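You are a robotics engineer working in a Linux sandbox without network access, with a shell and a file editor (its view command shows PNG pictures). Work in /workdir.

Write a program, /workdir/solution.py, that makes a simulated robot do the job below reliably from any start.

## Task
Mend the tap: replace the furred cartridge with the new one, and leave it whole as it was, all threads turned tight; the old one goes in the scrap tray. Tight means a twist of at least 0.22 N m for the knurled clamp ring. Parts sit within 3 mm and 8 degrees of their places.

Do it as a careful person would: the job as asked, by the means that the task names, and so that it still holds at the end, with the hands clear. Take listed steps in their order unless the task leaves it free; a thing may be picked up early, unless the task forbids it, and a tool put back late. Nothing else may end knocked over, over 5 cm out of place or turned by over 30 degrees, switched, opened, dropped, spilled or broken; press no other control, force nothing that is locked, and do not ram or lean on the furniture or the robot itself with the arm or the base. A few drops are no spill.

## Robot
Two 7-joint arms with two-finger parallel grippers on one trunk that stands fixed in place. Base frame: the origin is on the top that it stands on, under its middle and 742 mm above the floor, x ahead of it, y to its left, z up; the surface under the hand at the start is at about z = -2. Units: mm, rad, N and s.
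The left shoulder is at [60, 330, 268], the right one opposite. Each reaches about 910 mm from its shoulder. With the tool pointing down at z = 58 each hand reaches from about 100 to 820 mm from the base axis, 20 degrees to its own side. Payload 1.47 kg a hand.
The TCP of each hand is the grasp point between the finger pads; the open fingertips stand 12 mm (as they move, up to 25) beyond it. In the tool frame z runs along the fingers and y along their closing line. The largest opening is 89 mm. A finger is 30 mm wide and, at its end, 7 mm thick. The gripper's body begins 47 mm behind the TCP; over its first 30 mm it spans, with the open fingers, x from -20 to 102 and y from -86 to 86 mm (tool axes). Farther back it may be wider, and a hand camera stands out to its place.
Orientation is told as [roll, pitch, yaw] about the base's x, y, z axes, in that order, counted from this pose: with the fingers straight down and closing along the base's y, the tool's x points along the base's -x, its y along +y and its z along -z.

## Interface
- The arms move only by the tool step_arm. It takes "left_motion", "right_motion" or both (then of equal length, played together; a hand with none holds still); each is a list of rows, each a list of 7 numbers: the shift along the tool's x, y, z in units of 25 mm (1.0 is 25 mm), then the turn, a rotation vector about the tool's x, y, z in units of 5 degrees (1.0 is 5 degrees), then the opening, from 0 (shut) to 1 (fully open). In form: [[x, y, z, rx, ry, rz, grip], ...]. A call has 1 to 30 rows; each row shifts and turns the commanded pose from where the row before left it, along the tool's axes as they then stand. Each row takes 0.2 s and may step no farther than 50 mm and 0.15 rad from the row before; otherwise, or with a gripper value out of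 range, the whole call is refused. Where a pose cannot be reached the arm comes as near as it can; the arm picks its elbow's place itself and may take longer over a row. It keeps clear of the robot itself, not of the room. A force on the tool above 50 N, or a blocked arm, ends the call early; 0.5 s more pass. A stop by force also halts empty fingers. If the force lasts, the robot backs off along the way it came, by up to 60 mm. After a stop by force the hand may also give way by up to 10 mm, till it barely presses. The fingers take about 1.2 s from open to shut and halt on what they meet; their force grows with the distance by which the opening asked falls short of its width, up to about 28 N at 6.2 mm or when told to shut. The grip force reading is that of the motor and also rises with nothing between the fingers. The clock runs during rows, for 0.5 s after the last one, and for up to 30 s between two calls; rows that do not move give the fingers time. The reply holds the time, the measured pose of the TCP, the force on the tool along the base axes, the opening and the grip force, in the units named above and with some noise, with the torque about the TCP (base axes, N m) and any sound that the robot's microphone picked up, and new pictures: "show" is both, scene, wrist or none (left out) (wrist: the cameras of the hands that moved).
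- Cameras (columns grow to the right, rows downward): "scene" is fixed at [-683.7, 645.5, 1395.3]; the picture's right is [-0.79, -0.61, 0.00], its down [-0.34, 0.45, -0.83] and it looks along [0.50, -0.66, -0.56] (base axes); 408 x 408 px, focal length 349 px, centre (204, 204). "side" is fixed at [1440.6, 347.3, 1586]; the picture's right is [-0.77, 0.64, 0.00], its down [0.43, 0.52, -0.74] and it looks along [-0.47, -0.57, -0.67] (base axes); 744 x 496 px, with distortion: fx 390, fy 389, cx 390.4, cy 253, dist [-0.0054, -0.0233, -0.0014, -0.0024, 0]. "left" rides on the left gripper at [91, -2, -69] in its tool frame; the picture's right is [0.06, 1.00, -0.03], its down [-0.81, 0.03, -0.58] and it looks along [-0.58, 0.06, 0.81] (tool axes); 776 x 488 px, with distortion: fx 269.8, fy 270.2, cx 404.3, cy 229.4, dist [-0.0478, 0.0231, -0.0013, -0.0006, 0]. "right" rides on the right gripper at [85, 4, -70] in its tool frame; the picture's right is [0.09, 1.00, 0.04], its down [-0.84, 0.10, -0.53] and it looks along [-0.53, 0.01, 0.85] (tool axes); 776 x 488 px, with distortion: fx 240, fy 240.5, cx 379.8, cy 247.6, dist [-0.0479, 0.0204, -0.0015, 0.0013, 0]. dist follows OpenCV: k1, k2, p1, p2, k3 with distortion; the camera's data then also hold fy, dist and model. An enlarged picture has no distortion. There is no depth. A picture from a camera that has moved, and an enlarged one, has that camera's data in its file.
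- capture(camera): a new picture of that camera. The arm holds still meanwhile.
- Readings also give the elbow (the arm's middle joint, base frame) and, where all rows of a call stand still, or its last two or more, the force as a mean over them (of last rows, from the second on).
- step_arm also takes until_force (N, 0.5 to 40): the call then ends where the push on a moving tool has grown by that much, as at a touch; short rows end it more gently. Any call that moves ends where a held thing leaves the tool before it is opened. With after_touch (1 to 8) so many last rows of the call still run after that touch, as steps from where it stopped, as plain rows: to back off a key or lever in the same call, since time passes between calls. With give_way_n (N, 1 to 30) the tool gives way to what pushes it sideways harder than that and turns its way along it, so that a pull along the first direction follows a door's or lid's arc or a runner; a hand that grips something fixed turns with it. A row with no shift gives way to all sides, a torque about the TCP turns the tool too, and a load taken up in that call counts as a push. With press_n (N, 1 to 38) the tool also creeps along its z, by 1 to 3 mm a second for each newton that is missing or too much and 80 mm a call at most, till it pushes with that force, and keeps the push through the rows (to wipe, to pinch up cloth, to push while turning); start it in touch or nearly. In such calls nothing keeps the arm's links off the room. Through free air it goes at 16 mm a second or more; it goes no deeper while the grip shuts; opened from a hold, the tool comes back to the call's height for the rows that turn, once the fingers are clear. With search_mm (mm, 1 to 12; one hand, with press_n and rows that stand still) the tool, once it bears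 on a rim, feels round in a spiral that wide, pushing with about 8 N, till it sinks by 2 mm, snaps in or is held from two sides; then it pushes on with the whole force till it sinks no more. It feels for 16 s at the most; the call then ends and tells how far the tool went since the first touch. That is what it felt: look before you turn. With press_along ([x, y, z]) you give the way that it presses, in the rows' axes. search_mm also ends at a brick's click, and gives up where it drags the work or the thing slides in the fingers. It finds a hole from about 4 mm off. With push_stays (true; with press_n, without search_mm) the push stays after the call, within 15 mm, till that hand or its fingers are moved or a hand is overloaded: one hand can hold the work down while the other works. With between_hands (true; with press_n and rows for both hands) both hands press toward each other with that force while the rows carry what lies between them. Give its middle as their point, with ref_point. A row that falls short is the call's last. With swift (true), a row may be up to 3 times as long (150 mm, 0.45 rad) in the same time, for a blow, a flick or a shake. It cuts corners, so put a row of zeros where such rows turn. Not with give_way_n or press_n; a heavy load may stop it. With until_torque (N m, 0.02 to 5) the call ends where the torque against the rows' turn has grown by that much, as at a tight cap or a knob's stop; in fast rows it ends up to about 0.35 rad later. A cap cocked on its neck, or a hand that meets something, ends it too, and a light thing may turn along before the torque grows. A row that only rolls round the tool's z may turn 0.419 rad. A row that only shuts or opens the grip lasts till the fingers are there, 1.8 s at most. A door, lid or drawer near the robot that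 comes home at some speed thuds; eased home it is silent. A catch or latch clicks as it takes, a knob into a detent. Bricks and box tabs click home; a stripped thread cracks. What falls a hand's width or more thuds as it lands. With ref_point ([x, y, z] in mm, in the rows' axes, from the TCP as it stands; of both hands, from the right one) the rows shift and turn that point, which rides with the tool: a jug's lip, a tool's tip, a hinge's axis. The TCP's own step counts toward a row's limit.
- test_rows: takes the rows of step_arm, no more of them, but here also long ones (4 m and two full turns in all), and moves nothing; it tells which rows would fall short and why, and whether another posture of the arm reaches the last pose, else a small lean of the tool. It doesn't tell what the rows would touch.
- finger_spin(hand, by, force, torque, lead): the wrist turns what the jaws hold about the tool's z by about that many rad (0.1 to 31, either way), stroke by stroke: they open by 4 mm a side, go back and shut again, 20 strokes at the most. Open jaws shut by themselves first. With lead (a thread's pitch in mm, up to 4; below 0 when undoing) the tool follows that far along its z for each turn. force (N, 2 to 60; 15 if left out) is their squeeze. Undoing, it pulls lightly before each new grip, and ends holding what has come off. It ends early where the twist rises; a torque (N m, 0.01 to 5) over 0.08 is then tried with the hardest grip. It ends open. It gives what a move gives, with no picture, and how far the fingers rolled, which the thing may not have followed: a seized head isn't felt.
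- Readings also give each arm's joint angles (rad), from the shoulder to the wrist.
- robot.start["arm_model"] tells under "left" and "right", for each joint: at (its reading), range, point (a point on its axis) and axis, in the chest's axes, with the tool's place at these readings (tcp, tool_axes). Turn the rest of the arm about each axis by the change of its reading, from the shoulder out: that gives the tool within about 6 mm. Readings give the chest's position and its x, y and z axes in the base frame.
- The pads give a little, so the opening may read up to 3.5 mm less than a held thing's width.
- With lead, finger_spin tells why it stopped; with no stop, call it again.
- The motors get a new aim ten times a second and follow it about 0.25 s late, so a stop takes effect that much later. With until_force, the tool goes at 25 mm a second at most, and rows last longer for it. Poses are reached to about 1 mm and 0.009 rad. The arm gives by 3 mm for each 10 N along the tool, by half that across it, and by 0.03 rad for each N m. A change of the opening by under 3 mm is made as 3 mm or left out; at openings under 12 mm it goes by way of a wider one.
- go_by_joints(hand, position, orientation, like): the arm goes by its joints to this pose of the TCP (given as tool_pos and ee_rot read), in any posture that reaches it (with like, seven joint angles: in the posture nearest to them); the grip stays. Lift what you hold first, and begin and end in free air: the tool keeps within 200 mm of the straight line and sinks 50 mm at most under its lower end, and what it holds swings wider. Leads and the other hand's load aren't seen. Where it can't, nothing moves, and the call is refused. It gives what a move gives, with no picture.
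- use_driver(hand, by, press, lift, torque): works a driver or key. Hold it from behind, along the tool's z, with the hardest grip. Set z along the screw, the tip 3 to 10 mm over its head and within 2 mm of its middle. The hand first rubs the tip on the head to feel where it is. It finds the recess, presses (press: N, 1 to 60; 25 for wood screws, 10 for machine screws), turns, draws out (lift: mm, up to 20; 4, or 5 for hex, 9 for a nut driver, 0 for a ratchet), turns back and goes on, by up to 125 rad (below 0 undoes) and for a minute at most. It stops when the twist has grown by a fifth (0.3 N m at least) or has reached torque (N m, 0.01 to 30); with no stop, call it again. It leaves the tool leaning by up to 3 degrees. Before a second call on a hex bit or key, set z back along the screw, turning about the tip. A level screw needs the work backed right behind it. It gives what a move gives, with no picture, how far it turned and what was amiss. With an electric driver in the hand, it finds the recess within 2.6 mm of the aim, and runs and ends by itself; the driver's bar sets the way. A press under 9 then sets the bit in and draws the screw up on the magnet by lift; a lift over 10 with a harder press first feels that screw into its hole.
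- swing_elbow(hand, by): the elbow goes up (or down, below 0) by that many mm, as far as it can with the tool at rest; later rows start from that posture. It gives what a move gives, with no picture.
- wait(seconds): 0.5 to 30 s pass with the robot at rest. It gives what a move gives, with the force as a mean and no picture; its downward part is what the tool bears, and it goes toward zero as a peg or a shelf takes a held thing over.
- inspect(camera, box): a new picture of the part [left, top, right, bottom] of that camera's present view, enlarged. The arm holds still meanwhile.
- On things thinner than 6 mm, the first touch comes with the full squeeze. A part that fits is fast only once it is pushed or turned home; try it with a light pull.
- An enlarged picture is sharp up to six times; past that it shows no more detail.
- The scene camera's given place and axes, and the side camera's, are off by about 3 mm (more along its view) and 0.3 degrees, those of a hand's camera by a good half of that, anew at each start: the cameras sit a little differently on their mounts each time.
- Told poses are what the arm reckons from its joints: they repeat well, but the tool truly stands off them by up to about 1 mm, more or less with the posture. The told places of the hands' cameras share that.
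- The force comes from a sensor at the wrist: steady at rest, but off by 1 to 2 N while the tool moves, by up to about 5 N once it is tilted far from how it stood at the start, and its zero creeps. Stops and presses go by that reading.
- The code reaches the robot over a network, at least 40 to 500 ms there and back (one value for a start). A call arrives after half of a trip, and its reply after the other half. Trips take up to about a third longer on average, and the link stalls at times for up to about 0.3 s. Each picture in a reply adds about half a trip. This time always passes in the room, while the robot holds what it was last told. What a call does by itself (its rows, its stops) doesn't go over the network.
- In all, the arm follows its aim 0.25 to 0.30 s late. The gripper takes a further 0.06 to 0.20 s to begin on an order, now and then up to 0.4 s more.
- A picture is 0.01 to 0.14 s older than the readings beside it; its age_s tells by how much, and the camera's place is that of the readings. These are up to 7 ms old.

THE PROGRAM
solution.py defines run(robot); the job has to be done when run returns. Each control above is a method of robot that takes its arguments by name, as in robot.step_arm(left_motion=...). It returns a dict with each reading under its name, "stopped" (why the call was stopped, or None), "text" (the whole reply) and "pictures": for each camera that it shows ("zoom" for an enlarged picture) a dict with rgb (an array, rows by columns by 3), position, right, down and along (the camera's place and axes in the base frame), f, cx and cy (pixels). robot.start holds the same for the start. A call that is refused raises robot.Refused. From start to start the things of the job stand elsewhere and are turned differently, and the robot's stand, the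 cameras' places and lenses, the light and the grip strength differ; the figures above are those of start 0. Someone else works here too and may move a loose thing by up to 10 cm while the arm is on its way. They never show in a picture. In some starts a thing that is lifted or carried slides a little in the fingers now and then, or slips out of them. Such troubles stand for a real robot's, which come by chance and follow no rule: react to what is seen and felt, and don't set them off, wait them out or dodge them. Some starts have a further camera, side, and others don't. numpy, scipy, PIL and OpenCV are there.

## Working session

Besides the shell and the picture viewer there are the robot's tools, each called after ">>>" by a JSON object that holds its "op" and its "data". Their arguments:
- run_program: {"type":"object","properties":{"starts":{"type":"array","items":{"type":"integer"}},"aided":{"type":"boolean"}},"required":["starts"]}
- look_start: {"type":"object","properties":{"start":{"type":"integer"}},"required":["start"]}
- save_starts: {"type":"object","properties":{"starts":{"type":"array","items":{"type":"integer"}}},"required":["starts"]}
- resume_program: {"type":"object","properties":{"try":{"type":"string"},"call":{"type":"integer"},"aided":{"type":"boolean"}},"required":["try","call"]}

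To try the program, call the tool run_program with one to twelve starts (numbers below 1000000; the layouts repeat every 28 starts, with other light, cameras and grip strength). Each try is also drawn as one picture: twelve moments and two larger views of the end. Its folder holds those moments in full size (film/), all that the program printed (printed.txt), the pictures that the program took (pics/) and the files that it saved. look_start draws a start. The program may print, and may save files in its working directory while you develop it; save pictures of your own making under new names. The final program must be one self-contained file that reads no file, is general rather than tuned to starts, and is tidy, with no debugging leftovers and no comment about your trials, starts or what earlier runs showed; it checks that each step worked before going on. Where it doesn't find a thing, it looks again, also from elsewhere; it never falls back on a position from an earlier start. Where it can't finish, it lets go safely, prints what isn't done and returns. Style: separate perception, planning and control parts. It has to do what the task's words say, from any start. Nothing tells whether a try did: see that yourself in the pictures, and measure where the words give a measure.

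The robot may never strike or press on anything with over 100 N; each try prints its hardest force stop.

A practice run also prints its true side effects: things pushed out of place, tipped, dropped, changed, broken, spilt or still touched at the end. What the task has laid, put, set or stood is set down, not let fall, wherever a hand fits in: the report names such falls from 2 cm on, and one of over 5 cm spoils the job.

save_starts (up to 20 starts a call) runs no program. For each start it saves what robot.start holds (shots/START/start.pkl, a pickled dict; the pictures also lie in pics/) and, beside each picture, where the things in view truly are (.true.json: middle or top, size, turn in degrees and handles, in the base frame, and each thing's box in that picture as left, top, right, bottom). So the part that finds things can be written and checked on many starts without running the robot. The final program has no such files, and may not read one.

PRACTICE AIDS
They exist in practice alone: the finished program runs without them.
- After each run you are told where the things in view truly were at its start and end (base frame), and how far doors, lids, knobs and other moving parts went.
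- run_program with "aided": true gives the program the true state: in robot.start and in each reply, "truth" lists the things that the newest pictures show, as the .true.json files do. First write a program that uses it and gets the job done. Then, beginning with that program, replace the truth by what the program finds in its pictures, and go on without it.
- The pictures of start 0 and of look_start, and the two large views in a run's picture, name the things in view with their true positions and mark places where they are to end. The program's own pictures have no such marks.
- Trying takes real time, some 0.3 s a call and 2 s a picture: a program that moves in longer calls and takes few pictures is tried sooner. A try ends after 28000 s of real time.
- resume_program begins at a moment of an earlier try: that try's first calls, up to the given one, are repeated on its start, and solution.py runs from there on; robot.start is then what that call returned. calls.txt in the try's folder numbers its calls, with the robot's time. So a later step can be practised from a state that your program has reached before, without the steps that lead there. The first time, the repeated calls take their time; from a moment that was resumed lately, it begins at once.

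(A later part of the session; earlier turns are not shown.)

```bash
cd /workdir && cat src/p1_vision.py
```

```text
# ======================================================================================
# Perception
# ======================================================================================

CELL = 3.0
PLAN = np.stack(np.meshgrid(np.arange(-100, 850, CELL), np.arange(-950, 950, CELL), 0.0, indexing="ij"), -1)[:, :, 0]


def sample(image, pixels):
    """An image's values at a table of pixel places; zero beyond its border."""
    pixels = pixels.astype(np.float32)
    return cv2.remap(image, pixels[..., 0], pixels[..., 1], cv2.INTER_LINEAR)


def blur(image, sigma):
    return cv2.GaussianBlur(image, (0, 0), sigma)


def gradients(lab):
    return [cv2.Sobel(blur(lab, 0.8), -1, dx, 1 - dx, scale=1 / 8) for dx in (1, 0)]


def edge_strength(gx, gy, nx, ny):
    """How much the colour changes along a normal, and not across it."""
    along, across = (np.sqrt(np.einsum("...c,...c", g, g)) for g in (gx * nx + gy * ny, gy * nx - gx * ny))
    return along, np.maximum(along - 1.5 * across, 0)


class View:
    """An undistorted picture with its camera's pose and the things that stand in its way."""

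    def __init__(self, picture, camera, tool, cover):
        self.rgb, self.f = np.ascontiguousarray(picture["rgb"]), picture["f"]
        self.centre = np.array([picture["cx"], picture["cy"]]) - 0.5
        self.camera, self.tool, self.cover = camera, tool, cover
        self.maps = {}

    @cached_property
    def lab(self):
        return cv2.cvtColor(self.rgb.astype(np.float32) / 255, cv2.COLOR_RGB2Lab)

    @cached_property
    def gradients(self):
        return gradients(self.lab)

    def project(self, points):
        local = (points - self.camera.p) @ self.camera.R
        return self.centre + self.f * local[..., :2] / np.maximum(local[..., 2:], 1.0)

    def ray(self, pixel):
        return unit(self.camera.R @ (*(pixel - self.centre), self.f))

    def at_level(self, pixel, z):
        ray = self.ray(pixel)
        return self.camera.p + ray * (z - self.camera.p[2]) / min(ray[2], -1e-3)

    def pixels_per_mm(self, point):
        return self.f / max((point - self.camera.p) @ self.camera.R[:, 2], 50.0)

    def shows(self, points):
        pixels = self.project(points)
        shown = np.all((pixels > 3) & (pixels < np.array(self.rgb.shape[1::-1]) - 4), axis=-1)
        for shape, pose in self.cover:
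            shown[shown] = ~shape.hides(pose, points[shown], self.camera.p)
        return shown

    def contour(self, shape, pose, every=1):
        """The visible contour of a thing: points in the room, their pixels and normals."""
        points, tangents = shape.contour(pose, self.camera.p, every)
        shown = self.shows(pose.apply(points))
        points, ahead = pose.apply(points[shown]), pose.apply((points + tangents)[shown])
        pixels = self.project(points)
        return points, pixels, unit(self.project(ahead) - pixels)[:, ::-1] * (1, -1)

    def edges_near(self, pixels, normals, spread):
        """For each contour pixel, how far off along its normal an edge lies, and how surely."""
        reach = math.ceil(2.5 * spread) + 1
        steps = np.arange(-reach, reach + 1)
        places = pixels[:, None] + steps[:, None] * normals[:, None]
        change, clean = edge_strength(*(sample(g, places) for g in self.gradients), *normals.T[..., None, None])
        left, middle, right = change[:, :-2], change[:, 1:-1], change[:, 2:]
        peak = (middle > left) & (middle >= right)
        offset = steps[1:-1] + peak * (right - left) / np.maximum(4 * middle - 2 * left - 2 * right, 1e-6)
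        strength = clean[:, 1:-1] ** 2
        weight = peak * strength / (strength + 1.0) * np.exp(-0.5 * (offset / spread) ** 2)
        return (weight ** 2 * offset).sum(axis=1) / ((weight ** 2).sum(axis=1) + 1e-9), weight.max(axis=1)

    def edge_maps(self, shrink):
        """For eight directions, how much more edge each place has than its surroundings."""
        if shrink not in self.maps:
            gx, gy = gradients(cv2.resize(self.lab, None, fx=1 / shrink, fy=1 / shrink, interpolation=cv2.INTER_AREA))
            maps = []
            for angle in np.arange(8) * math.pi / 8:
                strength = edge_strength(gx, gy, math.cos(angle), math.sin(angle))[1]
                near = blur(cv2.dilate(strength / (strength + 1.5), np.ones((3, 3))), 0.8)
                maps.append(np.pad(near - 0.7 * blur(near, 8), 1))
            self.maps[shrink] = np.array(maps)
        return self.maps[shrink]


@dataclass
class Sighting:
    score: float
    pose: Pose
    scale: float = 1.0


def best_of(sightings):
    return max(sightings, key=lambda sighting: sighting.score, default=Sighting(0.0, Pose.upright(0 * UP)))


def fit(shape, guess, views, doubt, axes=np.eye(3), spread=2.0, size_doubt=0.0):
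    """Moves a thing's contour onto the edges in the views.

    doubt tells how far the guess may be off along and about the axes. The score is the share of
    the contour that lies on edges.
    """
    pose, change, score, scale = guess, np.zeros(7), 0.0, shape.scale
    prior = np.diag(1 / np.maximum([*doubt, size_doubt], 1e-6) ** 2)
    for mm in (*np.geomspace(spread, 0.35, 10), 0.35):
        matrix, pull, support = prior.copy(), -prior @ change, []
        for view in views:
            points, pixels, normals = view.contour(shape, pose)
            if len(points) < 15:
                continue
            tolerance = max(1.0, mm * view.pixels_per_mm(points.mean(axis=0)))
            offset, weight = view.edges_near(pixels, normals, tolerance)
            moves = [*axes.T, *(np.cross(axis, points - pose.p) for axis in axes.T), points - pose.p]
            slopes = np.array([((view.project(points + m / 1e3) - pixels) * normals).sum(axis=1) for m in moves]) * 1e3
            matrix += slopes * weight @ slopes.T / tolerance ** 2
            pull += slopes * weight @ offset / tolerance ** 2
            support.extend(weight)
        change += np.linalg.solve(matrix, pull)
        pose = Pose(guess.p + axes @ change[:3], turn(axes @ change[3:6]) @ guess.R)
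        shape = Shape(shape.solids, scale * (1 + change[6]))
        score = sum(support) / max(len(support), 80)
    return Sighting(score, pose, shape.scale)


def scan(shape, guess, view, radius):
    """Slides a thing's contour over the picture and gives the level shift that suits it best."""
    points, pixels, normals = view.contour(shape, guess, every=2)
    if len(points) < 25:
        return Sighting(0.0, guess)
    middle = np.median(points, axis=0)
    density = view.pixels_per_mm(middle)
    shrink = max(1, round(density / 1.2))
    maps = view.edge_maps(shrink)
    steps = np.arange(-math.ceil(radius * density / shrink), radius * density / shrink + 1, 1 + (radius > 20), int)
    columns, rows = np.rint((pixels.T + 0.5) / shrink + 0.5).astype(int)[..., None] + steps
    directions = np.rint(np.arctan2(normals[:, 1], normals[:, 0]) * 8 / math.pi).astype(int) % 8
    scores = maps[directions[:, None, None], rows.clip(0, maps.shape[1] - 1)[:, :, None],
                  columns.clip(0, maps.shape[2] - 1)[:, None]].sum(axis=0) / (len(points) + 20)
    row, column = np.unravel_index(scores.argmax(), scores.shape)
    shift = view.at_level(view.project(middle) + shrink * steps[[column, row]], middle[2]) - middle
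    return Sighting(scores.max(), Pose(guess.p + shift, guess.R))


def search(shape, guesses, view, radius, doubt, axes=np.eye(3), count=4):
    """Looks for a thing around the guesses; gives the likeliest finds, fitted, the best first."""
    rough = sorted((scan(shape, guess, view, radius) for guess in guesses), key=lambda s: -s.score)
    return sorted((fit(shape, s.pose, [view], doubt, axes) for s in rough[:count]), key=lambda s: -s.score)


def from_above(view, z):
    """The picture as a plan of the level z, in log colours, and where it shows that level."""
    image = sample(view.rgb.astype(np.float32) + 8, view.project(PLAN + z * UP))
    return np.log(np.maximum(image, 8)), ndimage.minimum_filter(image[..., 0] > 7.9, 9)


def table_top(views, z):
    """The cells of the plan where two views show the same grain at the table's level."""
    grains = []
    for view in views:
        image, shown = from_above(view, z)
        tint = image[..., 2] - image[..., 0]
        grain = blur(tint, 1.2) - blur(tint, 4)
        grains.append(shown * grain / np.sqrt(blur(grain ** 2, 3) + 1e-6))
    alike = np.max([blur(a * b, 7) / np.sqrt(blur(a * a, 7) * blur(b * b, 7) + 0.02)
                    for a, b in itertools.combinations(grains, 2)], axis=0)
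    labels, _ = ndimage.label(alike > 0.65)
    return labels == np.bincount(labels.flat, minlength=2)[1:].argmax() + 1


def greyness(image):
    return np.clip(image[..., 2] - image[..., 0], 0.05, 0.35)


def redness(image):
    return np.clip(image[..., 0] - image[..., 1], 0.15, 0.55)


def blueness(image):
    return (np.clip(image[..., 2] - image[..., 0], 0.8, 1.3) - 0.8) * (image[..., 2] > -0.5)


def patches(views, top, z, tint, size, count=1):
    """Rectangles at the level z over the table top that stand out from it by a tint, the plainest first."""
    zone = cv2.fillConvexPoly(np.zeros(top.shape, np.uint8), cv2.convexHull(np.argwhere(top)[:, ::-1]), 1) > 0
    level, weight = np.zeros((2, *top.shape), np.float32)
    for view in views:
        image, shown = from_above(view, z)
        if np.any(shown & top):
            level += shown * tint(image - np.median(image[shown & top], axis=0))
            weight += shown
    span = np.arange(-(max(size) // CELL), max(size) // CELL + 1) * CELL
    yaws = np.arange(0, math.pi, 0.06) if size[0] != size[1] else [0.0]
    scores = []
    for yaw in yaws:
        x, y, _ = np.tensordot(turn(-yaw * UP)[:, :2], np.meshgrid(span, span, indexing="ij"), 1)
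        beyond = np.maximum(abs(x) - size[0] / 2, abs(y) - size[1] / 2)
        means, shares = [], []
        for kernel in (beyond < 0, (beyond > 0) & (beyond < 25)):
            total, share = (cv2.filter2D(a, -1, kernel / kernel.sum()) for a in (level, weight))
            means.append(total / np.maximum(share, 1e-3))
            shares.append(share)
        scores.append((means[0] - means[1]) * (np.minimum(*shares) > 0.6) * zone)
    score, turned, found = np.max(scores, axis=0), np.argmax(scores, axis=0), []
    for _ in range(count):
        cell = np.unravel_index(score.argmax(), score.shape)
        found.append(Sighting(score[cell], Pose.upright(PLAN[cell] + z * UP, yaws[turned[cell]])))
        score[np.linalg.norm(PLAN - PLAN[cell], axis=-1) < 30 + min(size) / 2] = 0
    return found


def find_tap(views, top, parts):
    """The tap's pose and size, from its grey plate and then its whole contour."""
    found = []
    for patch in patches(views, top, PLATE_TOP, greyness, PLATE_SIZE, 3):
        near = sorted(views, key=lambda view: apart(view.camera.p, patch.pose.p))[:4]
        for yaw, scale in itertools.product((patch.pose.yaw, patch.pose.yaw + math.pi), (0.95, 1.02, 1.1)):
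            guess = Pose.upright(at_height(patch.pose.p - PLATE_MIDDLE * scale * heading(yaw), 0), yaw)
            found.append(fit(tap_shape(parts, scale), guess, near, (15, 15, 8, 0, 0, 0.1), spread=8, size_doubt=0.05))
        if best_of(found).score > 0.35:
            return best_of(found)
    return None


def find_tray(views, top, table):
    found, = patches(views, top, table + 0.8 * TRAY_RIM, redness, TRAY_SIZE)
    return Pose(at_height(found.pose.p, table + TRAY_FLOOR), found.pose.R) if found.score > 0.12 else None


def find_new_cartridge(views, top, table):
    found, = patches(views, top, table + 40, blueness, (30, 30))
    return found.pose.p if found.score > 0.08 else None


def calibrate(shape, views, poses, top, touched):
    """Finds how the camera truly sits on the hand, with the tap's pose and size.

    poses tells where each view saw the tap; the point on its axis at the height top was felt at
    the height touched. Gives the camera's correction and a sighting of the tap.
    """
    points = [pose.inverse().apply(view.contour(shape, pose, 5)[0]) for view, pose in zip(views, poses)]
    seen = [(view.camera.inverse() @ pose).apply(p) for view, pose, p in zip(views, poses, points)]

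    def unpack(x):
        return Pose(x[:3], turn(x[3:6] / 1e3)), poses[0] @ Pose(x[6:9], turn(x[9:12] / 1e3)), 1 + x[12] / 1e3

    def misses(x):
        correction, tap, growth = unpack(x)
        rows = [x[:3] / 3, x[3:6] / 4, tap.R[:2, 2] / 0.003, [(tap.apply(growth * top * UP)[2] - touched) / 0.1]]
        for view, p, target in zip(views, points, seen):
            local = ((view.camera @ correction).inverse() @ tap).apply(growth * p)
            rows.append(((local[:, :2] / local[:, 2:] - target[:, :2] / target[:, 2:]) / 0.003).ravel())
        return np.concatenate(rows)

    correction, tap, growth = unpack(optimize.least_squares(misses, np.zeros(13), loss="soft_l1").x)
    return correction, Sighting(1.0, tap, shape.scale * growth)
```

```bash
cd /workdir && cat src/p2_plan.py src/p3_control.py
```

```text
# ======================================================================================
# Planning
# ======================================================================================

JAW_ROOM = 22.0     # how much wider than a part the jaws open round it


def outward(hand, p):
    """The yaw in the middle of the wrist's range: the camera faces away from the shoulder."""
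    d = p[:2] - SHOULDER[hand]
    return math.atan2(d[1], d[0]) + math.pi


def lean_and_yaw(R):
    """Splits a tool's orientation into its lean from straight down and its yaw."""
    axis = np.cross(-UP, R[:, 2])
    lean = unit(axis) * math.atan2(np.linalg.norm(axis), -R[2, 2])
    return lean, Pose(UP, turn(-lean) @ R @ TOOL_DOWN).yaw


@lru_cache
def hand_points(width):
    """Points on the underside of the fingers, the gripper and the camera, in the tool's axes."""
    tip = fingertip(width)
    fingers = [(x, side * (width / 2 + out), tip - back) for x in (-15, 0, 15) for side in (1, -1)
               for out, back in ((0, 0), (8, 0), (16, 18), (30, 40), (42, 50))]
    body = [(x, y, -47) for x in (-20, 10, 40, 70, 102) for y in (-45, -15, 15, 45)]
    return np.array(fingers + body + [(x, y, -85) for x in (-45, 118) for y in (-25, 0, 25)], float)


def grown(image, mm):
    size = 2 * round(mm / CELL) + 1
    return cv2.dilate(image.astype(np.float32), cv2.getStructuringElement(cv2.MORPH_ELLIPSE, (size, size)))


def cells(points):
    index = np.rint((points[..., :2] - PLAN[0, 0, :2]) / CELL).astype(int)
    return index[..., 0].clip(0, PLAN.shape[0] - 1), index[..., 1].clip(0, PLAN.shape[1] - 1)


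def excess(value, easy, limit):
    """0 up to the easy value, 1 at the limit, and growing fast beyond it."""
    return np.maximum((value - easy) / (limit - easy), 0) ** 2


def within(pose, size, points):
    return np.all(abs(pose.inverse().apply(points)[..., :2]) < np.array(size) / 2, axis=-1)


@dataclass
class Scene:
    """What is known of the work."""
    top: np.ndarray     # the cells of the plan that are table
    tap: Pose
    scale: float
    tray: Pose
    stand: np.ndarray
    fitted: list        # the parts on the tap, from the bottom up
    loose: dict         # the poses of the parts that lie about
    refused: list       # (hand, pose) that an arm could not get to

    @property
    def table(self):
        return self.tap.p[2]

    def shape(self, part):
        return Shape(part.solids, self.scale)

    def seat(self, part):
        return Pose.upright(self.tap.apply(part.seat * self.scale * UP), self.tap.yaw)

    def floor(self, p):
        """The height on which a loose thing rests at p."""
        if within(self.tap @ Pose.upright((PLATE_MIDDLE * self.scale, 0, 0)), np.multiply(PLATE_SIZE, self.scale), p):
            return self.table + PLATE_TOP * self.scale
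        return self.table + TRAY_FLOOR * within(self.tray, TRAY_SIZE, p)

    def grasp(self, part, yaw=0.0, pitch=0.0):
        """The tool's pose, in the part's axes, that takes it from its top."""
        R = tool_axes(yaw, pitch)
        tips = (part.grip * self.scale + 15 * abs(math.sin(pitch))) * UP
        return Pose(tips - fingertip(part.width * self.scale) * R[:, 2], R)


@dataclass
class Grasp:
    strain: float
    hand: str
    tool: Pose      # in the part's axes
    width: float


class Planner:
    """Chooses hands, grasps, places and ways from the heights of all that stands around."""

    UNKNOWN_HEIGHT = 275.0

    def __init__(self, scene, without=None):
        self.scene = scene
        things = np.full(scene.top.shape, scene.table - 50, np.float32)
        things[within(scene.tray, TRAY_SIZE, PLAN) & ~within(scene.tray, np.subtract(TRAY_SIZE, 24), PLAN)] = \
            scene.table + TRAY_RIM
        things[np.linalg.norm((PLAN - scene.stand)[..., :2], axis=-1) < 58] = scene.table + STAND_TOP
        bodies = [(tap_shape(scene.fitted, scene.scale), scene.tap)]
        bodies += [(scene.shape(part), pose) for part, pose in scene.loose.items() if part is not without]
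        for shape, pose in bodies:
            for solid in shape.solids:
                points = pose.apply(solid.edges[:, :3] * shape.scale)
                hull = cv2.convexHull(np.transpose(cells(points)[::-1]).astype(np.int32))
                things = np.maximum(things, cv2.fillConvexPoly(things.copy(), hull, points[:, 2].max()))
        robot = np.any([np.linalg.norm(PLAN[..., :2] - c, axis=-1) < 85 for c in (*SHOULDER.values(), 0)], axis=0)
        taken = robot | (things > scene.table) | within(scene.tray, TRAY_SIZE, PLAN)
        unknown = ~ndimage.binary_fill_holes(scene.top | (grown(taken, 60) > 0))
        heights = np.where(grown(unknown, 20) > 0, scene.table + self.UNKNOWN_HEIGHT, things)
        self.heights = [grown(heights, margin) for margin in (4, 15, 30)]
        self.space = CELL * ndimage.distance_transform_edt(~taken & scene.top)
        self.border = CELL * ndimage.distance_transform_edt(~unknown)

    def strain(self, hand, tool, width):
        """How awkward a pose is for a hand that is open round that width: 0 is easy, 1 at a limit."""
        shoulder = at_height(SHOULDER[hand], SHOULDER_HEIGHT)
        back = tool.p - 247 * tool.R[:, 2] - shoulder
        along = back @ tool.R[:, 2]
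        stretch = math.hypot(along, math.sqrt(max(back @ back - along ** 2, 0)) - 76)
        lean, yaw = lean_and_yaw(tool.R)
        wrist = abs(wrap(yaw - outward(hand, tool.p)))
        strain = excess(stretch, 150, 112) + excess(stretch, 580, 630) + excess(wrist, 2.3, 2.9) + 0.02 * wrist
        points = tool.apply(hand_points(round(min(width + JAW_ROOM, 89))))
        for centre, radius in ((SHOULDER[hand], 60), (SHOULDER[OTHER[hand]], 120), (0, 35)):
            strain += excess(np.linalg.norm(points[:, :2] - centre, axis=1).min() - radius, 35, 0)
        if apart(tool.p, self.scene.tap.p) > 25:
            index = cells(points)
            strain += sum(weight * np.any(points[:, 2] < heights[index] + 4)
                          for weight, heights in zip((2.0, 0.4, 0.1), self.heights))
        strain += 2 * sum(other == hand and apart(pose.p, tool.p) < 40 and np.trace(pose.R.T @ tool.R) > 2.9
                          for other, pose in self.scene.refused)
        return strain + np.linalg.norm(lean) / 2

    def sweep(self, hand):
        """The strain and the two ends of the hand's easiest wide turn over the tap."""
        p = (self.scene.seat(RING) @ self.scene.grasp(RING)).p
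        yaws = outward(hand, p) + np.arange(-12, 13) * 0.2
        strains = [self.strain(hand, Pose(p, tool_axes(yaw)), RING.width) for yaw in yaws]
        return min((max(strains[i:j + 1]) + 0.08 * (14 - j + i), yaws[i], yaws[j])
                   for i, j in itertools.combinations(range(len(yaws)), 2) if 5 <= j - i <= 14)

    def grasps(self, part, pose, hands, places=(), pitches=(0.0, 0.3, -0.3)):
        """Ways to take an upright part, the easiest first; with places, to bring it to one of them too."""
        width = part.width * self.scene.scale
        found = []
        for hand, pitch in itertools.product(hands, pitches):
            yaws = outward(hand, pose.p) - pose.yaw + np.arange(16) * math.pi / 8
            for yaw in (0, math.pi) if part is LEVER else yaws:
                tool = self.scene.grasp(part, yaw, pitch)
                strain = self.strain(hand, pose @ tool, width)
                strain += min((self.strain(hand, place @ tool, width) for place in places if strain < 3), default=0)
                found.append(Grasp(strain, hand, tool, width))
        return sorted(found, key=lambda grasp: grasp.strain)

    def fitter(self):
        """The hand that is to work on the tap."""
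        scene = self.scene

        def cost(hand):
            errands = (self.grasps(NEW, scene.loose[NEW], [hand])[0], self.grasps(OLD, scene.tray, [hand])[0])
            return (self.sweep(hand)[0] + self.grasps(LEVER, scene.seat(LEVER), [hand], pitches=[0])[0].strain
                    + 0.1 * excess(apart(scene.tap.p, SHOULDER[hand]), 400, 570)
                    + sum(0.2 * min(grasp.strain, 1.5) for grasp in errands))

        return min(SHOULDER, key=cost)

    def tray_places(self):
        return [self.scene.tray @ Pose.upright((x, y, 0), yaw) for yaw in np.arange(12) * math.pi / 6
                for x, y in ((0, 0), (25, 12), (25, -12), (-25, 12), (-25, -12))]

    def parking_place(self, part, hold, hand, start, next_hand):
        """Where a held part can stand on the table with room all round, in easy reach of both hands."""
        spots = PLAN[::7, ::7].reshape(-1, 3) + self.scene.table * UP
        costs = np.linalg.norm(spots - start, axis=1) / 1000
        costs += excess(self.space[cells(spots)], 115, 50) + excess(self.border[cells(spots)], 190, 80)
        for shoulder in (SHOULDER[hand], SHOULDER[next_hand]):
            costs += excess(abs(np.linalg.norm(spots[:, :2] - shoulder, axis=1) - 415), 160, 230)
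        outline, width = self.scene.shape(part).points[::10], part.width * self.scene.scale
        options = []
        for i, yaw in itertools.product(np.argsort(costs)[:25], np.arange(16) * math.pi / 8):
            place = Pose.upright(spots[i], yaw)
            again = [self.strain(next_hand, place @ self.scene.grasp(part, side), width) for side in (0, math.pi)]
            cost = costs[i] + self.strain(hand, place @ hold.inverse(), width) + max(again) / 2
            options.append((cost + excess(self.space[cells(place.apply(outline))].min(), 70, 15), place))
        return min(options, key=lambda option: option[0])[1]

    def lookout(self, hand, p):
        """A pose high over p, or as near as is easy, from which the hand's camera sees it."""
        yaw = outward(hand, p)
        spot = at_height(SHOULDER[hand], self.scene.table + 310) - np.clip(apart(p, SHOULDER[hand]), 210, 600) * heading(yaw)
        return min((Pose(spot, tool_axes(yaw + side)) for side in (0, 0.8, -0.8, 1.6, -1.6)),
                   key=lambda tool: self.strain(hand, tool, 60))

    def route(self, hand, start, goal, load):
        """Poses round the shoulder to the goal that keep the hand and its load (tool axes) over all things."""
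        ends = []
        for pose in (start, goal):
            lean, yaw = lean_and_yaw(pose.R)
            side = outward(hand, pose.p)
            ends.append([side, apart(pose.p, SHOULDER[hand]), wrap(yaw - side), *lean])
        count = 2 + int(max(apart(start.p, goal.p) / 35, abs(ends[1][2] - ends[0][2]) / 0.25))
        body = hand_points(89) if load is None else np.concatenate([hand_points(50), load])
        margin = 60 if load is None else 20
        poses, heights = [], []
        for side, radius, wrist, *lean in np.linspace(*ends, count):
            pose = Pose(at_height(SHOULDER[hand], 0) - radius * heading(side), turn(lean) @ tool_axes(side + wrist))
            points = pose.apply(body)
            ground = np.maximum(self.heights[1][cells(points)], self.scene.table + margin)
            poses.append(pose)
            heights.append((np.minimum(ground + margin, self.scene.table + self.UNKNOWN_HEIGHT + 15) - points[:, 2]).max())
        level = (max if load is None else min)(start.p[2], goal.p[2])
        heights = np.maximum(ndimage.maximum_filter1d(heights, 3), level)
        return [pose.lifted(z) for pose, z in zip(poses, heights)] + [goal]

    def search_points(self, p):
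        """Places that cover the table in reach, beginning at p."""
        grid = [q for q in PLAN[95:290:70, 35::70].reshape(-1, 3) if self.border[cells(q)] > 0]
        return [p] + sorted((q for q in grid if apart(p, q) > 60), key=lambda q: apart(p, q))

# ======================================================================================
# Control
# ======================================================================================

class Trouble(Exception):
    """A step did not work."""


class Blocked(Trouble):
    """The arm did not get where it was sent."""


class Dropped(Trouble):
    """What the hand held has left it."""


def camera_pose(picture):
    axes = np.transpose([picture[name] for name in ("right", "down", "along")])
    return Pose(np.array(picture["position"], float), Rotation.from_matrix(axes).as_matrix())


class Arm:
    """One arm. It keeps track of the commanded pose (aim) and of what the jaws hold."""

    FULL_OPENING = 89.0
    SIDE_GIVE = 0.12
    AXIAL_GIVE = 0.4

    def __init__(self, robot, hand, readings):
        self.robot, self.hand, self.readings = robot, hand, readings
        self.aim = self.pose
        self.opening = 1.0
        self.held_width = None
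        self.zero, self.zero_twist = np.zeros(3), 0.0
        self.heard = ""
        self.lens = robot.start["pictures"][hand]
        self.mount = self.pose.inverse() @ camera_pose(self.lens)
        self.correction = Pose.upright(0 * UP)

    def look(self, point, radius, cover=()):
        """A view from the hand's camera that shows at least that radius round a point."""
        x, y, depth = (self.pose @ self.mount).inverse().apply(point)
        whole = np.array(self.lens["rgb"].shape[1::-1], float)
        size = whole * np.clip(2 * radius * self.lens["f"] / depth / whole[1], 1 / 6, 1)
        middle = np.array([x, y]) * self.lens["f"] / depth + (self.lens["cx"], self.lens["cy"])
        corner = np.clip(middle - size / 2, 0, whole - size)
        box = [int(v) for v in (*corner, *(corner + size))]
        picture = self.robot.inspect(camera=self.hand, box=box)["pictures"]["zoom"]
        tool = camera_pose(picture) @ self.mount.inverse()
        return View(picture, camera_pose(picture) @ self.correction, tool, [(finger_shape(self.width), tool), *cover])

    def reading(self, name):
        return np.array(self.readings[f"{self.hand}_{name}"], float)

    @property
    def pose(self):
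        roll, pitch, yaw = self.reading("ee_rot")
        return Pose(self.reading("tool_pos"), tool_axes(yaw, pitch, roll))

    @property
    def p(self):
        return self.reading("tool_pos")

    @property
    def yaw(self):
        return lean_and_yaw(self.pose.R)[1]

    @property
    def width(self):
        return float(self.reading("width"))

    @property
    def force(self):
        return self.reading("ft_force") - self.zero

    @property
    def twist(self):
        """The torque on the tool about the upright axis."""
        return self.reading("torque")[2] - self.zero_twist

    def tare(self):
        self.zero, self.zero_twist = self.reading("ft_force"), self.reading("torque")[2]

    def row(self, start, end):
        step = start.inverse() @ end
        spin = np.degrees(Rotation.from_matrix(step.R).as_rotvec())
        return [float(v) for v in (*(step.p / 25), *(spin / 5), self.opening)]

    def rest_rows(self, count):
        return [[0.0] * 6 + [self.opening]] * count

    def rows_through(self, goals, mm=40.0, rad=0.13):
        """Rows from the aim straight through the goals, turning the way the wrist has room for."""
        rows, last = [], self.aim
        lean, yaw = lean_and_yaw(last.R)
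        wrist = self.reading("joint angles")[6] * (1 if self.hand == "left" else -1)
        middle = outward(self.hand, last.p) + wrist
        state = np.array([*last.p, *lean, middle + wrap(yaw - middle)])
        for goal in goals:
            lean, yaw = lean_and_yaw(goal.R)
            middle = outward(self.hand, goal.p)
            end = np.array([*goal.p, *lean, middle + wrap(yaw - middle)])
            way = end - state
            count = max(1, math.ceil(max(np.linalg.norm(way[:3]) / mm, np.linalg.norm(way[3:]) / rad)))
            for s in np.linspace(state, end, count + 1)[1:]:
                pose = Pose(s[:3], turn(s[3:6]) @ tool_axes(s[6]))
                rows.append(self.row(last, pose))
                last = pose
            state = end
        return rows

    def take_in(self, reply):
        self.readings.update(reply)
        self.heard += "".join(line for line in reply["text"].splitlines() if line.startswith("heard"))
        if reply["stopped"]:
            self.aim = self.pose
        if self.held_width is not None and (self.width < self.held_width - 3
                                            or "left the tool" in (reply["stopped"] or "")):
            self.held_width = None
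            raise Dropped("the part left the fingers")
        return reply["stopped"]

    def send(self, rows, **options):
        """Plays the rows and returns why they stopped, or None."""
        for i in range(0, len(rows), 30):
            stopped = self.take_in(self.robot.step_arm(**{f"{self.hand}_motion": rows[i:i + 30]}, **options))
            if stopped:
                return stopped
        return None

    def reaches(self, goals):
        self.aim = self.pose
        rows = self.rows_through(goals[:-2:3] + goals[-2:], 400.0, 1.0)
        return "fall short" not in self.robot.test_rows(**{f"{self.hand}_motion": rows})["text"]

    def go(self, *goals, mm=40.0, width=None):
        """Moves through free air."""
        if width is not None:
            self.opening = min(1.0, width / self.FULL_OPENING)
        self.aim = self.pose
        rows = self.rows_through(goals, mm)
        self.aim = goals[-1]
        stopped = self.send(rows)
        if stopped:
            raise Blocked(stopped)

    def settle(self, goal, within=0.5):
        """Takes out the error that a move has left, and zeroes the force there."""
        self.aim = self.pose
        for gain in (1.0, 0.8, 0.6, 0.6):
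            miss = Rotation.from_matrix(goal.R @ self.pose.R.T).as_rotvec()
            self.nudge(gain * (goal.p - self.p), gain * miss)
            if apart(goal.p, self.p) < within:
                break
        self.aim = self.pose
        self.tare()

    def nudge(self, shift=(0, 0, 0), spin=(0, 0, 0), mm=10.0, pivot=None, **options):
        """Shifts and turns the aim along the base axes, then rests for a steady force."""
        start, shift, spin = self.aim, np.array(shift, float), np.array(spin, float)
        count = max(1, math.ceil(max(np.linalg.norm(shift) / mm, np.linalg.norm(spin) / 0.14)))
        pivot = start.p if pivot is None else pivot
        way = [Pose(pivot + t * shift, turn(t * spin)) @ Pose(start.p - pivot, start.R)
               for t in np.linspace(0, 1, count + 1)]
        self.aim = way[-1]
        return self.send([self.row(a, b) for a, b in zip(way, way[1:])] + self.rest_rows(2), **options)

    def lower(self, z, force, mm=3.0):
        """Sinks to a height or to a touch; True if it touched."""
        return self.nudge((z - self.p[2]) * UP, mm=mm, until_force=force) is not None

    def bear(self, rise):
        """Shifts the aim up or down while in touch, giving way to the sideways force."""
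        side = self.force[:2]
        give = np.clip(self.SIDE_GIVE * side, -1, 1) * (np.linalg.norm(side) > 0.8)
        self.nudge((*give, rise))
        return self.force[2]

    def relax(self):
        """Takes the load off the tool without moving it."""
        for _ in range(4):
            force = self.force
            if np.linalg.norm(force) < 2.5:
                break
            self.nudge(force * (self.SIDE_GIVE, self.SIDE_GIVE, self.AXIAL_GIVE * 0.8))

    def push(self, force, lowest):
        """Presses down step by step, up to a force, a height or a snap."""
        self.heard = ""
        for _ in range(40):
            if self.force[2] > force or self.p[2] < lowest or "snap" in self.heard:
                break
            self.bear(-min(2.5, 0.25 * force))

    def feel_for_hole(self):
        self.send(self.rest_rows(3), press_n=9, search_mm=3)
        self.aim = self.pose

    def set_jaws(self, width):
        self.held_width = None
        self.opening = min(1.0, width / self.FULL_OPENING)
        self.send(self.rest_rows(3))

    def grip(self, width):
        """Shuts the jaws; True if they hold something of that width."""
        self.set_jaws(0.0)
        if abs(self.width - width) < 2.5:
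            self.held_width = self.width
        return self.held_width is not None

    def wait(self, seconds):
        self.take_in(self.robot.wait(seconds=seconds))

    def raise_elbow(self):
        self.take_in(self.robot.swing_elbow(hand=self.hand, by=150))
```

```bash
cd /workdir && cat src/p4_job.py
```

```text
# ======================================================================================
# The job
# ======================================================================================

SEEN = 0.5          # the share of a contour that has to lie on edges
TIGHT = 0.36        # the twist that the ring is given
THREAD_RISE = 0.4   # mm for each rad
ENTERED = {NEW: 27.0, RING: 16.0, DOME: 9.0, LEVER: 8.0}    # a part that stops higher over its seat sits on a rim
SURVEYS = (((330, 420, 0.2), (440, 250, 0.3), (330, 80, 0.2)),
           ((250, 600, 0.2), (480, 450, 0.4), (500, 100, 0.4)))


class Job:
    def __init__(self, robot):
        readings = dict(robot.start)
        self.robot = robot
        self.arms = {hand: Arm(robot, hand, readings) for hand in SHOULDER}
        self.arm = None         # the arm at work; the other one rests
        self.fitter = None      # the hand that works on the tap
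        self.scene = None
        self.held = None        # the part in the hand
        self.hold = None        # its pose in the tool's axes

    def steps(self):
        return [("find the tap, the tray and the new cartridge", self.survey),
                ("measure the tap", self.measure_tap),
                *((f"take the {part.name} off", partial(self.take_off, part)) for part in (LEVER, DOME, RING)),
                ("put the furred cartridge in the scrap tray", self.scrap),
                *((f"fit the {part.name}", partial(self.put_on, part)) for part in (NEW, RING, DOME, LEVER))]

    def attempt(self, step, tries=6):
        for left in reversed(range(tries)):
            try:
                return step()
            except (Trouble, self.robot.Refused) as trouble:
                if not left:
                    raise
                print(f"Trying again: {trouble}")
                self.let_go()

    def let_go(self):
        """Frees the hand after a step that went wrong: what it holds stays on the tap or is set down."""
        if self.arm is None or self.scene is None:
            return
        with contextlib.suppress(Trouble, self.robot.Refused):
            if self.held and self.arm.held_width and self.held not in self.scene.fitted:
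                self.park()
        if self.held and self.held not in self.scene.fitted:
            if apart(self.arm.p, self.scene.tap.p) < 40:
                self.scene.fitted.append(self.held)
            else:
                self.scene.loose[self.held] = Pose.upright(at_height(self.arm.p, self.scene.floor(self.arm.p)))
            with contextlib.suppress(Trouble):
                if self.arm.held_width:
                    self.arm.lower(self.scene.table, 4)
        self.release()

    # ---- getting about

    def use(self, hand):
        if self.arm is not self.arms[hand]:
            self.rest()
            self.arm = self.arms[hand]
        return self.arm

    def rest(self):
        if self.arm is not None:
            place = at_height(SHOULDER[self.arm.hand] * (5.5, 2.0), 430)
            self.arm.go(Pose(at_height(self.arm.p, max(self.arm.p[2], 320)), self.arm.pose.R),
                        Pose(place, tool_axes(outward(self.arm.hand, place))), width=Arm.FULL_OPENING)
            self.arm = None

    def travel(self, goal, then=None, width=None):
        """Goes over all things to the goal, provided that the arm gets there and on to the next pose."""
        arm = self.arm
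        load = self.hold.apply(self.scene.shape(self.held).points[::10]) if self.held else None
        way = Planner(self.scene).route(arm.hand, arm.pose, goal, load)
        if not arm.reaches(way + [then or goal]):
            self.scene.refused.append((arm.hand, then or goal))
            raise Blocked("the arm does not reach a pose")
        arm.go(*way, mm=30.0 if self.held else 45.0, width=width)

    def over_tap(self, height, yaw):
        return Pose(self.scene.tap.apply(height * self.scene.scale * UP), tool_axes(yaw))

    def sweep(self):
        return Planner(self.scene).sweep(self.fitter)[1:]

    # ---- looking

    def survey(self):
        """Looks over the table with both hands' cameras."""
        def stations(hand, places):
            return [Pose(np.array([x, math.copysign(y, SHOULDER[hand][1]), 520]), tool_axes(math.pi, pitch))
                    for x, y, pitch in places]

        for arm in sorted(self.arms.values(), key=lambda arm: -abs(arm.p[1])):
            arm.go(stations(arm.hand, SURVEYS[0])[0], width=Arm.FULL_OPENING)
            arm.raise_elbow()
        views, parts = [], [OLD, RING, DOME, LEVER]
        for places in SURVEYS:
            for hand in SHOULDER:
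                arm = self.use(hand)
                for station in stations(hand, places):
                    arm.go(station)
                    views.append(arm.look(station.apply((-70, 0, 430)), 325))
            top = table_top(views, 0.0)
            tap, tray, new = find_tap(views, top, parts), find_tray(views, top, 0), find_new_cartridge(views, top, 0)
            if tap and tray and new is not None:
                table = tap.pose.p[2]
                loose = {NEW: Pose.upright(at_height(new, table + STAND_SEAT * tap.scale))}
                self.scene = Scene(table_top(views, table), tap.pose, tap.scale, tray.lifted(table), new, parts, loose, [])
                return
        raise Trouble("not all things were seen")

    def measure_tap(self):
        """Measures the tap and the camera's mount together, from views all round the tap and a touch on it."""
        scene = self.scene
        self.fitter = Planner(scene, NEW).fitter()
        arm, top = self.use(self.fitter), LEVER.seat + LEVER.top
        self.travel(self.over_tap(top + 150, np.mean(self.sweep())), width=Arm.FULL_OPENING)
        self.see_tap(depth=4.0)
        low, high = self.sweep()
        views, poses = [], []
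        for yaw, height in zip(np.linspace(low, high, 3).repeat(2), (150, 60, 60, 150, 150, 60)):
            arm.go(self.over_tap(top + height, yaw))
            arm.wait(0.5)
            views.append(self.see_tap(depth=4.0))
            poses.append(scene.tap)
        if max(apart(a.p, b.p) for a, b in zip(poses, poses[1:])) > 12:
            raise Trouble("the tap moved while it was measured")
        touched = self.press_top(LEVER, 3.0)
        correction, tap = calibrate(tap_shape(scene.fitted, scene.scale), views, poses, top * scene.scale, touched)
        arm.correction = arm.correction @ correction
        scene.tap, scene.scale = tap.pose, tap.scale

    def look(self, point, radius):
        cover = [(self.scene.shape(self.held), self.arm.pose @ self.hold)] if self.held else []
        return self.arm.look(point, radius, cover)

    def see_tap(self, depth=0.15, unsure=None):
        """Brings the tap's pose up to date from where the hand is; gives the view."""
        scene = self.scene
        shape = tap_shape([part for part in scene.fitted if part is not unsure], scene.scale)
        doubt = (4, 4, depth, 0.002, 0.002, 0.05)
        for radius, reach, turns in ((65, 10, 1), (250, 130, 10), (65, 15, 2)):
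            view = self.look(scene.tap.apply(NECK_TOP * scene.scale * UP), radius)
            guesses = [Pose.upright(scene.tap.p, scene.tap.yaw + 0.04 * i) for i in range(-turns, turns + 1)]
            found = search(shape, guesses, view, reach, doubt)[0]
            if found.score > 0.4:
                scene.tap = found.pose if depth > 1 else Pose(at_height(found.pose.p, scene.table), found.pose.R)
                if reach < 20:
                    return view
        raise Trouble("the tap is not where it stood")

    def see_on_tap(self, part):
        """The pose of a part that should be the top one on the tap, or None."""
        scene, view = self.scene, self.see_tap(unsure=part)
        view.cover.append((tap_shape(scene.fitted[:-1], scene.scale), scene.tap))
        found = best_of(fit(scene.shape(part), scene.seat(part).lifted(lift), [view], (0.5, 0.5, 2, 0, 0, 0.03 * part.keyed))
                        for lift in np.arange(0, ENTERED.get(part, ENTERED[NEW]), 4))
        return found.pose if found.score > 0.4 else None

    def see_held(self):
        """Brings the pose of the part in the hand up to date."""
        shape = self.scene.shape(self.held)
        view = self.arm.look((self.arm.pose @ self.hold).apply(self.held.top / 2 * UP), 50)
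        pose, axes, keyed = view.tool @ self.hold, view.tool.R, self.held.keyed
        found = fit(shape, pose, [view], (1, 0.2, 0.2, 0.002, 0.004, 0.01 * keyed), axes, spread=1.0)
        guesses = [view.tool @ Pose(z * UP, turn((0, pitch, 0))) @ self.hold
                   for z in (-4, 0, 4, 8) for pitch in np.arange(-4, 5) * 0.12]
        slid = search(shape, guesses, view, 12, (3, 1, 3, 0.01, 0.1, 0.1 * keyed), axes)[0]
        found = slid if slid.score > found.score + 0.04 else found
        if found.score < 0.4:
            raise Trouble(f"the {self.held.name} is not seen in the hand")
        self.hold = view.tool.inverse() @ found.pose

    def look_down(self, p, radius):
        """A view of p from high up."""
        planner = Planner(self.scene)
        if not 130 < apart(p, SHOULDER[self.arm.hand]) < 630 or apart(p, SHOULDER[OTHER[self.arm.hand]]) < 190:
            self.use(min(SHOULDER, key=lambda hand: apart(p, SHOULDER[hand])))
        self.travel(planner.lookout(self.arm.hand, p), width=Arm.FULL_OPENING)
        return self.look(p, radius)

    def see_loose(self, part, pose):
        """Looks closely for a part near a pose, turned any way about the upright."""
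        shape = self.scene.shape(part)
        view = self.look_down(pose.apply(shape.points.mean(axis=0)), 90)
        turns = np.arange(72) * math.pi / 36 if part.keyed else [0]
        guesses = [Pose(pose.p, turn(yaw * UP) @ pose.R) for yaw in turns]
        found = search(shape, guesses, view, 20, (4, 4, 2, 0.02, 0.02, 0.1 * part.keyed), count=12)[0]
        return found.pose if found.score > SEEN else None

    def find(self, part):
        """Finds a loose part: where it was last, else round that place, else anywhere in reach."""
        scene, shape = self.scene, self.scene.shape(part)
        pose = self.see_loose(part, scene.loose[part])
        for centre in Planner(scene).search_points(scene.loose[part].p):
            if pose:
                break
            view = self.look_down(at_height(centre, scene.table), 190)
            spots = [centre + (x, y, 0) for x, y in itertools.product((-120, -40, 40, 120), repeat=2)]
            guesses = [Pose.upright(at_height(spot, scene.floor(spot)), yaw) for spot in spots
                       for yaw in (np.arange(60) * math.pi / 30 if part is LEVER else [0, 0.4, 0.8, 1.2])]
            others = [other.p for name, other in scene.loose.items() if name is not part]
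            for found in search(shape, guesses, view, 45, (5, 5, 3, 0.02, 0.02, 0.1 * part.keyed), count=16):
                if not pose and found.score > SEEN and all(apart(found.pose.p, p) > 25 for p in others):
                    others.append(found.pose.p)
                    pose = self.see_loose(part, found.pose)
        if not pose:
            raise Trouble(f"the {part.name} was not found")
        scene.loose[part] = pose
        return pose

    # ---- taking and setting down

    def close_on(self, part, pose, grasp):
        """From just over a part, goes down round it and grips it."""
        arm, tool = self.arm, pose @ grasp.tool
        arm.settle(Pose(at_height(tool.p, arm.p[2]), tool.R))
        if arm.lower(tool.p[2], 7, mm=5.0) and arm.p[2] > tool.p[2] + 4:
            raise Trouble(f"the fingers met something over the {part.name}")
        taken = arm.pose.inverse() @ pose
        if not arm.grip(grasp.width):
            raise Trouble(f"the jaws did not get the {part.name}")
        middle = taken.apply(part.grip * UP)
        self.held, self.hold = part, Pose(taken.p - (0, middle[1], 0), grasp.tool.R.T)
        arm.bear(0)

    def pick(self, part, grasp):
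        """Takes up a loose part."""
        scene, arm = self.scene, self.use(grasp.hand)
        pose, shape = scene.loose[part], scene.shape(part)
        self.travel((pose @ grasp.tool).lifted(50), pose @ grasp.tool, grasp.width + JAW_ROOM)
        for shift in (10, 2):
            arm.wait(0.5)
            view = self.look(pose.apply(part.top / 2 * UP), 55)
            found = search(shape, [pose], view, 10, (4, 4, 3, 0.005, 0.005, 0.03 * part.keyed))[0]
            if found.score < 0.4 or apart(found.pose.p, pose.p) > shift:
                raise Trouble(f"the {part.name} has moved")
            pose = found.pose if found.pose.tilt > 0.06 else Pose.upright(found.pose.p, found.pose.yaw)
        self.close_on(part, pose, grasp)
        del scene.loose[part]
        arm.nudge(20 * UP, mm=6.0)

    def fetch(self, part, hands, places, pitches):
        """Takes a loose part so that one of the hands can bring it to one of the places."""
        for last in (False, False, True):
            pose = self.find(part)
            if pose.tilt > 0.6:
                raise Trouble(f"the {part.name} has fallen over")
            planner = Planner(self.scene, part)
            grasp = planner.grasps(part, pose, hands, places, pitches)[0]
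            if grasp.strain < 1.2 or last:
                return self.pick(part, grasp)
            self.pick(part, planner.grasps(part, pose, SHOULDER)[0])
            self.park(min(hands, key=lambda hand: planner.grasps(part, places[0], [hand])[0].strain))

    def release(self):
        """Opens the jaws and lifts the hand clear."""
        self.held = None
        self.arm.set_jaws(self.arm.width + JAW_ROOM)
        self.arm.go(self.arm.pose.lifted(50 * (self.arm.p[2] < 300)), mm=20.0)

    def set_down(self, place):
        part, arm = self.held, self.arm
        self.see_held()
        tool = place @ self.hold.inverse()
        arm.go(tool.lifted(20), mm=15.0)
        if not arm.lower(tool.p[2] - 12, 3.5, mm=2.5):
            raise Trouble(f"the {part.name} found nothing to stand on")
        if arm.p[2] > tool.p[2] + 10:
            raise Trouble(f"something is in the way under the {part.name}")
        self.scene.loose[part] = place
        self.release()

    def park(self, next_hand=None):
        """Stands the held part on a free place of the table."""
        place = Planner(self.scene).parking_place(self.held, self.hold, self.arm.hand, self.arm.p, next_hand or self.fitter)
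        self.travel((place @ self.hold.inverse()).lifted(35), place @ self.hold.inverse())
        self.set_down(place)

    # ---- taking the tap apart

    def draw_off(self, part):
        """Takes the top part off the tap and keeps it in the hand; False if it is not on the tap."""
        scene, arm = self.scene, self.use(self.fitter)
        grasp = Planner(scene).grasps(part, scene.seat(part), [self.fitter], pitches=[0])[0]
        if part is RING:
            grasp.tool = scene.grasp(part, self.sweep()[0] - scene.tap.yaw)
        for _ in range(3):
            axis = scene.tap.p
            self.travel((scene.seat(part) @ grasp.tool).lifted(70), scene.seat(part) @ grasp.tool, grasp.width + JAW_ROOM)
            pose = self.see_on_tap(part)
            if apart(axis, scene.tap.p) < 8:
                break
        if pose:
            self.close_on(part, pose, grasp)
            (self.unscrew if part is RING else self.pull)()
        else:
            scene.loose[part] = Pose.upright(scene.tap.p)
        scene.fitted.remove(part)
        if pose:
            clear = scene.seat(OLD).p[2] + OLD.top * scene.scale * bool(scene.fitted) + 40 * (not scene.fitted)
            arm.nudge(max(clear + 8 - (arm.pose @ self.hold).p[2], 0) * UP, mm=6.0)
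        return bool(pose)

    def pull(self):
        """Pulls the held part free. The tap is light: if it starts to come along, a brisk tug does it."""
        arm, seated = self.arm, self.arm.p[2]
        if self.held in (OLD, NEW):
            for _ in range(25):
                if arm.bear(3.0) > -2.5 and arm.p[2] > seated + 24:
                    return
                if arm.p[2] > seated + 40:
                    break
        else:
            for _ in range(14):
                arm.bear(1.5)
                if arm.p[2] > seated + 3:
                    break
            for preload in (3.0, 4.5, None):
                if arm.force[2] > -6:
                    return
                if preload:
                    arm.nudge((seated + preload - arm.aim.p[2]) * UP, mm=2.0)
                    arm.nudge(18 * UP, mm=25.0)
        arm.nudge((seated - arm.aim.p[2]) * UP, mm=2.0)
        raise Trouble(f"the {self.held.name} did not come off")

    def new_grip_on_ring(self, axis, yaw):
        arm, width = self.arm, RING.width * self.scene.scale
        arm.set_jaws(width + 11)
        tool = Pose(axis, tool_axes(yaw))
        arm.go(tool)
        arm.settle(tool)
        if not arm.grip(width):
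            raise Trouble("the jaws lost the ring")
        arm.bear(0)

    def unscrew(self):
        """Turns the ring anticlockwise, stroke by stroke, till a light pull lifts it."""
        arm, (low, high) = self.arm, self.sweep()
        for _ in range(math.ceil(36 / (high - low))):
            start = arm.p
            arm.nudge(THREAD_RISE * (high - low) * UP, (high - low) * UP, give_way_n=3)
            arm.aim, end = arm.pose, arm.p
            if all(arm.bear(2.0) > -2.5 for _ in range(3)):
                self.hold = self.scene.grasp(RING).inverse()
                return
            arm.nudge(end - arm.aim.p)
            self.new_grip_on_ring(at_height((start + end) / 2, end[2]), low)
        raise Trouble("the ring did not come off")

    def take_off(self, part):
        if part in self.scene.fitted and self.draw_off(part):
            self.park()
        self.find(part)

    def scrap(self):
        """Draws the furred cartridge and stands it in the tray."""
        scene = self.scene
        if OLD in scene.fitted and self.draw_off(OLD) and self.tray_place()[0] > 1:
            self.park(min(SHOULDER, key=lambda hand: Planner(scene).grasps(OLD, scene.tray, [hand])[0].strain))
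        if not self.held:
            if self.in_tray():
                return
            self.fetch(OLD, SHOULDER, Planner(scene).tray_places(), (0.0, 0.3, -0.3))
        for _ in range(4):
            place = self.tray_place()[1]
            self.travel((place @ self.hold.inverse()).lifted(110), place @ self.hold.inverse())
            if self.see_tray(self.look(scene.tray.p, 200)) < 10:
                break
        self.set_down(self.tray_place()[1] if apart(self.tray_place()[1].p, place.p) < 10 else place)
        if not self.in_tray():
            raise Trouble("the furred cartridge is not in the tray")

    def tray_place(self):
        planner = Planner(self.scene)
        return min(((planner.strain(self.arm.hand, place @ self.hold.inverse(), OLD.width)
                     + apart(place.p, self.scene.tray.p) / 200, place) for place in planner.tray_places()),
                   key=lambda option: option[0])

    def see_tray(self, view):
        """Brings the tray's pose up to date; gives how far it has moved."""
        before, tray = self.scene.tray, find_tray([view], self.scene.top, self.scene.table)
        if not tray:
            raise Trouble("the tray is not where it stood")
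        self.scene.tray = tray
        return apart(before.p, tray.p)

    def in_tray(self):
        middle = self.find(OLD).apply(OLD.top / 3 * UP)
        self.see_tray(self.look_down(self.scene.tray.p, 250))
        return within(self.scene.tray, np.subtract(TRAY_SIZE, 30), middle)

    # ---- putting it together

    def put_on(self, part):
        scene = self.scene
        if part in scene.fitted:
            self.take_off(part)
        seat = scene.seat(part)
        places = [seat @ Pose.upright(0 * UP, yaw) for yaw in ([0] if part.keyed else range(6))]
        self.fetch(part, [self.fitter], places, [0.0])
        seated = self.enter(part)
        scene.fitted.append(part)
        if part is RING:
            self.screw_on()
        else:
            self.push_on(seated)
        self.release()
        self.see_tap(unsure=part)
        gap = self.press_top(part, 4.0 if part is RING else 42.0) - scene.seat(part).p[2] - part.top * scene.scale
        if abs(gap) > (2.0 if "snap" in self.arm.heard or part in (NEW, RING) else 0.7):
            raise Trouble(f"the {part.name} stands {gap:.1f} mm off its seat")
        pose = self.see_on_tap(part)
        if not pose or part.keyed and abs(wrap(pose.yaw - scene.tap.yaw)) > math.radians(7):
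            raise Trouble(f"the {part.name} does not sit straight")

    def enter(self, part):
        """Brings the held part over the tap and lowers it till it bears; gives the TCP's height when seated."""
        scene, arm = self.scene, self.arm
        low, high = self.sweep()

        def target():
            seat = scene.seat(part)
            if not part.keyed:
                yaw = high if part is RING else (low + high) / 2
                seat = seat @ Pose.upright(0 * UP, yaw - lean_and_yaw((seat @ self.hold.inverse()).R)[1])
            return seat @ self.hold.inverse()

        clear = ((NEW.seat + NEW.top if scene.fitted else NECK_TOP) - part.seat) * scene.scale + 6
        planner = Planner(scene)
        beside = [target().lifted(clear + 30) @ Pose.upright((0, side, 0)) for side in (-55, 55)]
        self.travel(min(beside, key=lambda tool: planner.strain(arm.hand, tool.lifted(60), part.width)), target())
        arm.wait(0.5)
        self.see_held()
        self.see_tap()
        slide = scene.grasp(part).inverse().p - self.hold.p
        if np.linalg.norm(lean_and_yaw(target().R)[0]) > 0.2 or abs(slide[2]) > 6:
            raise Trouble(f"the {part.name} has slid in the fingers")
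        arm.go(target().lifted(clear + 20), target().lifted(clear), mm=15.0)
        arm.settle(target().lifted(clear), within=0.35)
        seated = target().p[2]
        arm.lower(seated, 3.5)
        if arm.p[2] > seated + ENTERED[part] * scene.scale:
            arm.push(8, seated + ENTERED[part] * scene.scale)
        if arm.p[2] > seated + ENTERED[part] * scene.scale:
            arm.feel_for_hole()
        if arm.p[2] > seated + ENTERED[part] * scene.scale:
            raise Trouble(f"the {part.name} did not go on")
        return seated

    def push_on(self, seated):
        """Pushes the held part down; the cartridge is turned to and fro if its lug misses the notch."""
        arm = self.arm
        arm.push(27 if self.held is NEW else 12, seated - 1.5)
        for angle in (0.06, -0.12, 0.18, -0.24) if self.held is NEW else ():
            if arm.p[2] > seated + 2.5:
                arm.nudge(spin=angle * UP)
                arm.push(27, seated - 1.5)
        arm.relax()

    def screw_on(self):
        """Turns the ring clockwise under a light push, stroke by stroke, till it is tight."""
        arm, (low, high) = self.arm, self.sweep()
        axis = self.scene.seat(RING).p
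        for _ in range(math.ceil(42 / (high - low))):
            start = arm.p
            stopped = arm.nudge(spin=(low - high) * UP, pivot=axis, until_torque=0.15, press_n=4, give_way_n=3)
            arm.aim, end = arm.pose, arm.p
            for _ in range(16 * bool(stopped)):
                arm.nudge(spin=-0.022 * UP)
                if arm.twist > TIGHT:
                    return
            self.new_grip_on_ring(at_height((start + end) / 2, end[2]), high)
            axis = None
        raise Trouble("the ring did not get tight")

    def press_top(self, part, force):
        """Presses on a part on the tap with the fingertips; gives the height of its top."""
        scene, arm = self.scene, self.arm
        width = 28.0 * scene.scale if part in (RING, DOME) else 0.0
        tool = self.over_tap(part.seat + part.top, arm.yaw).lifted(fingertip(width))
        arm.go(Pose(at_height(tool.p, max(arm.p[2], tool.p[2] + 35)), tool.R))
        arm.set_jaws(width)
        arm.go(tool.lifted(15), mm=10.0)
        arm.settle(tool.lifted(15))
        arm.lower(tool.p[2] - 10, 3.0, mm=2.0)
        arm.push(force, tool.p[2] - 10)
        top, felt = arm.p[2] - fingertip(arm.width), arm.force[2] > 2
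        arm.go(tool.lifted(55), mm=20.0)
        arm.set_jaws(70)
        if not felt:
            raise Trouble(f"the {part.name} was not felt")
        return top


def run(robot):
    job = Job(robot)
    steps = job.steps()
    try:
        while steps:
            job.attempt(steps[0][1])
            del steps[0]
    except (Trouble, robot.Refused) as trouble:
        print(f"Stopped: {trouble}. Not done: " + "; ".join(name for name, _ in steps) + ".")
        with contextlib.suppress(Trouble, robot.Refused):
            job.let_go()
    else:
        print("The tap is mended.")
    with contextlib.suppress(Trouble, robot.Refused):
        job.rest()
```

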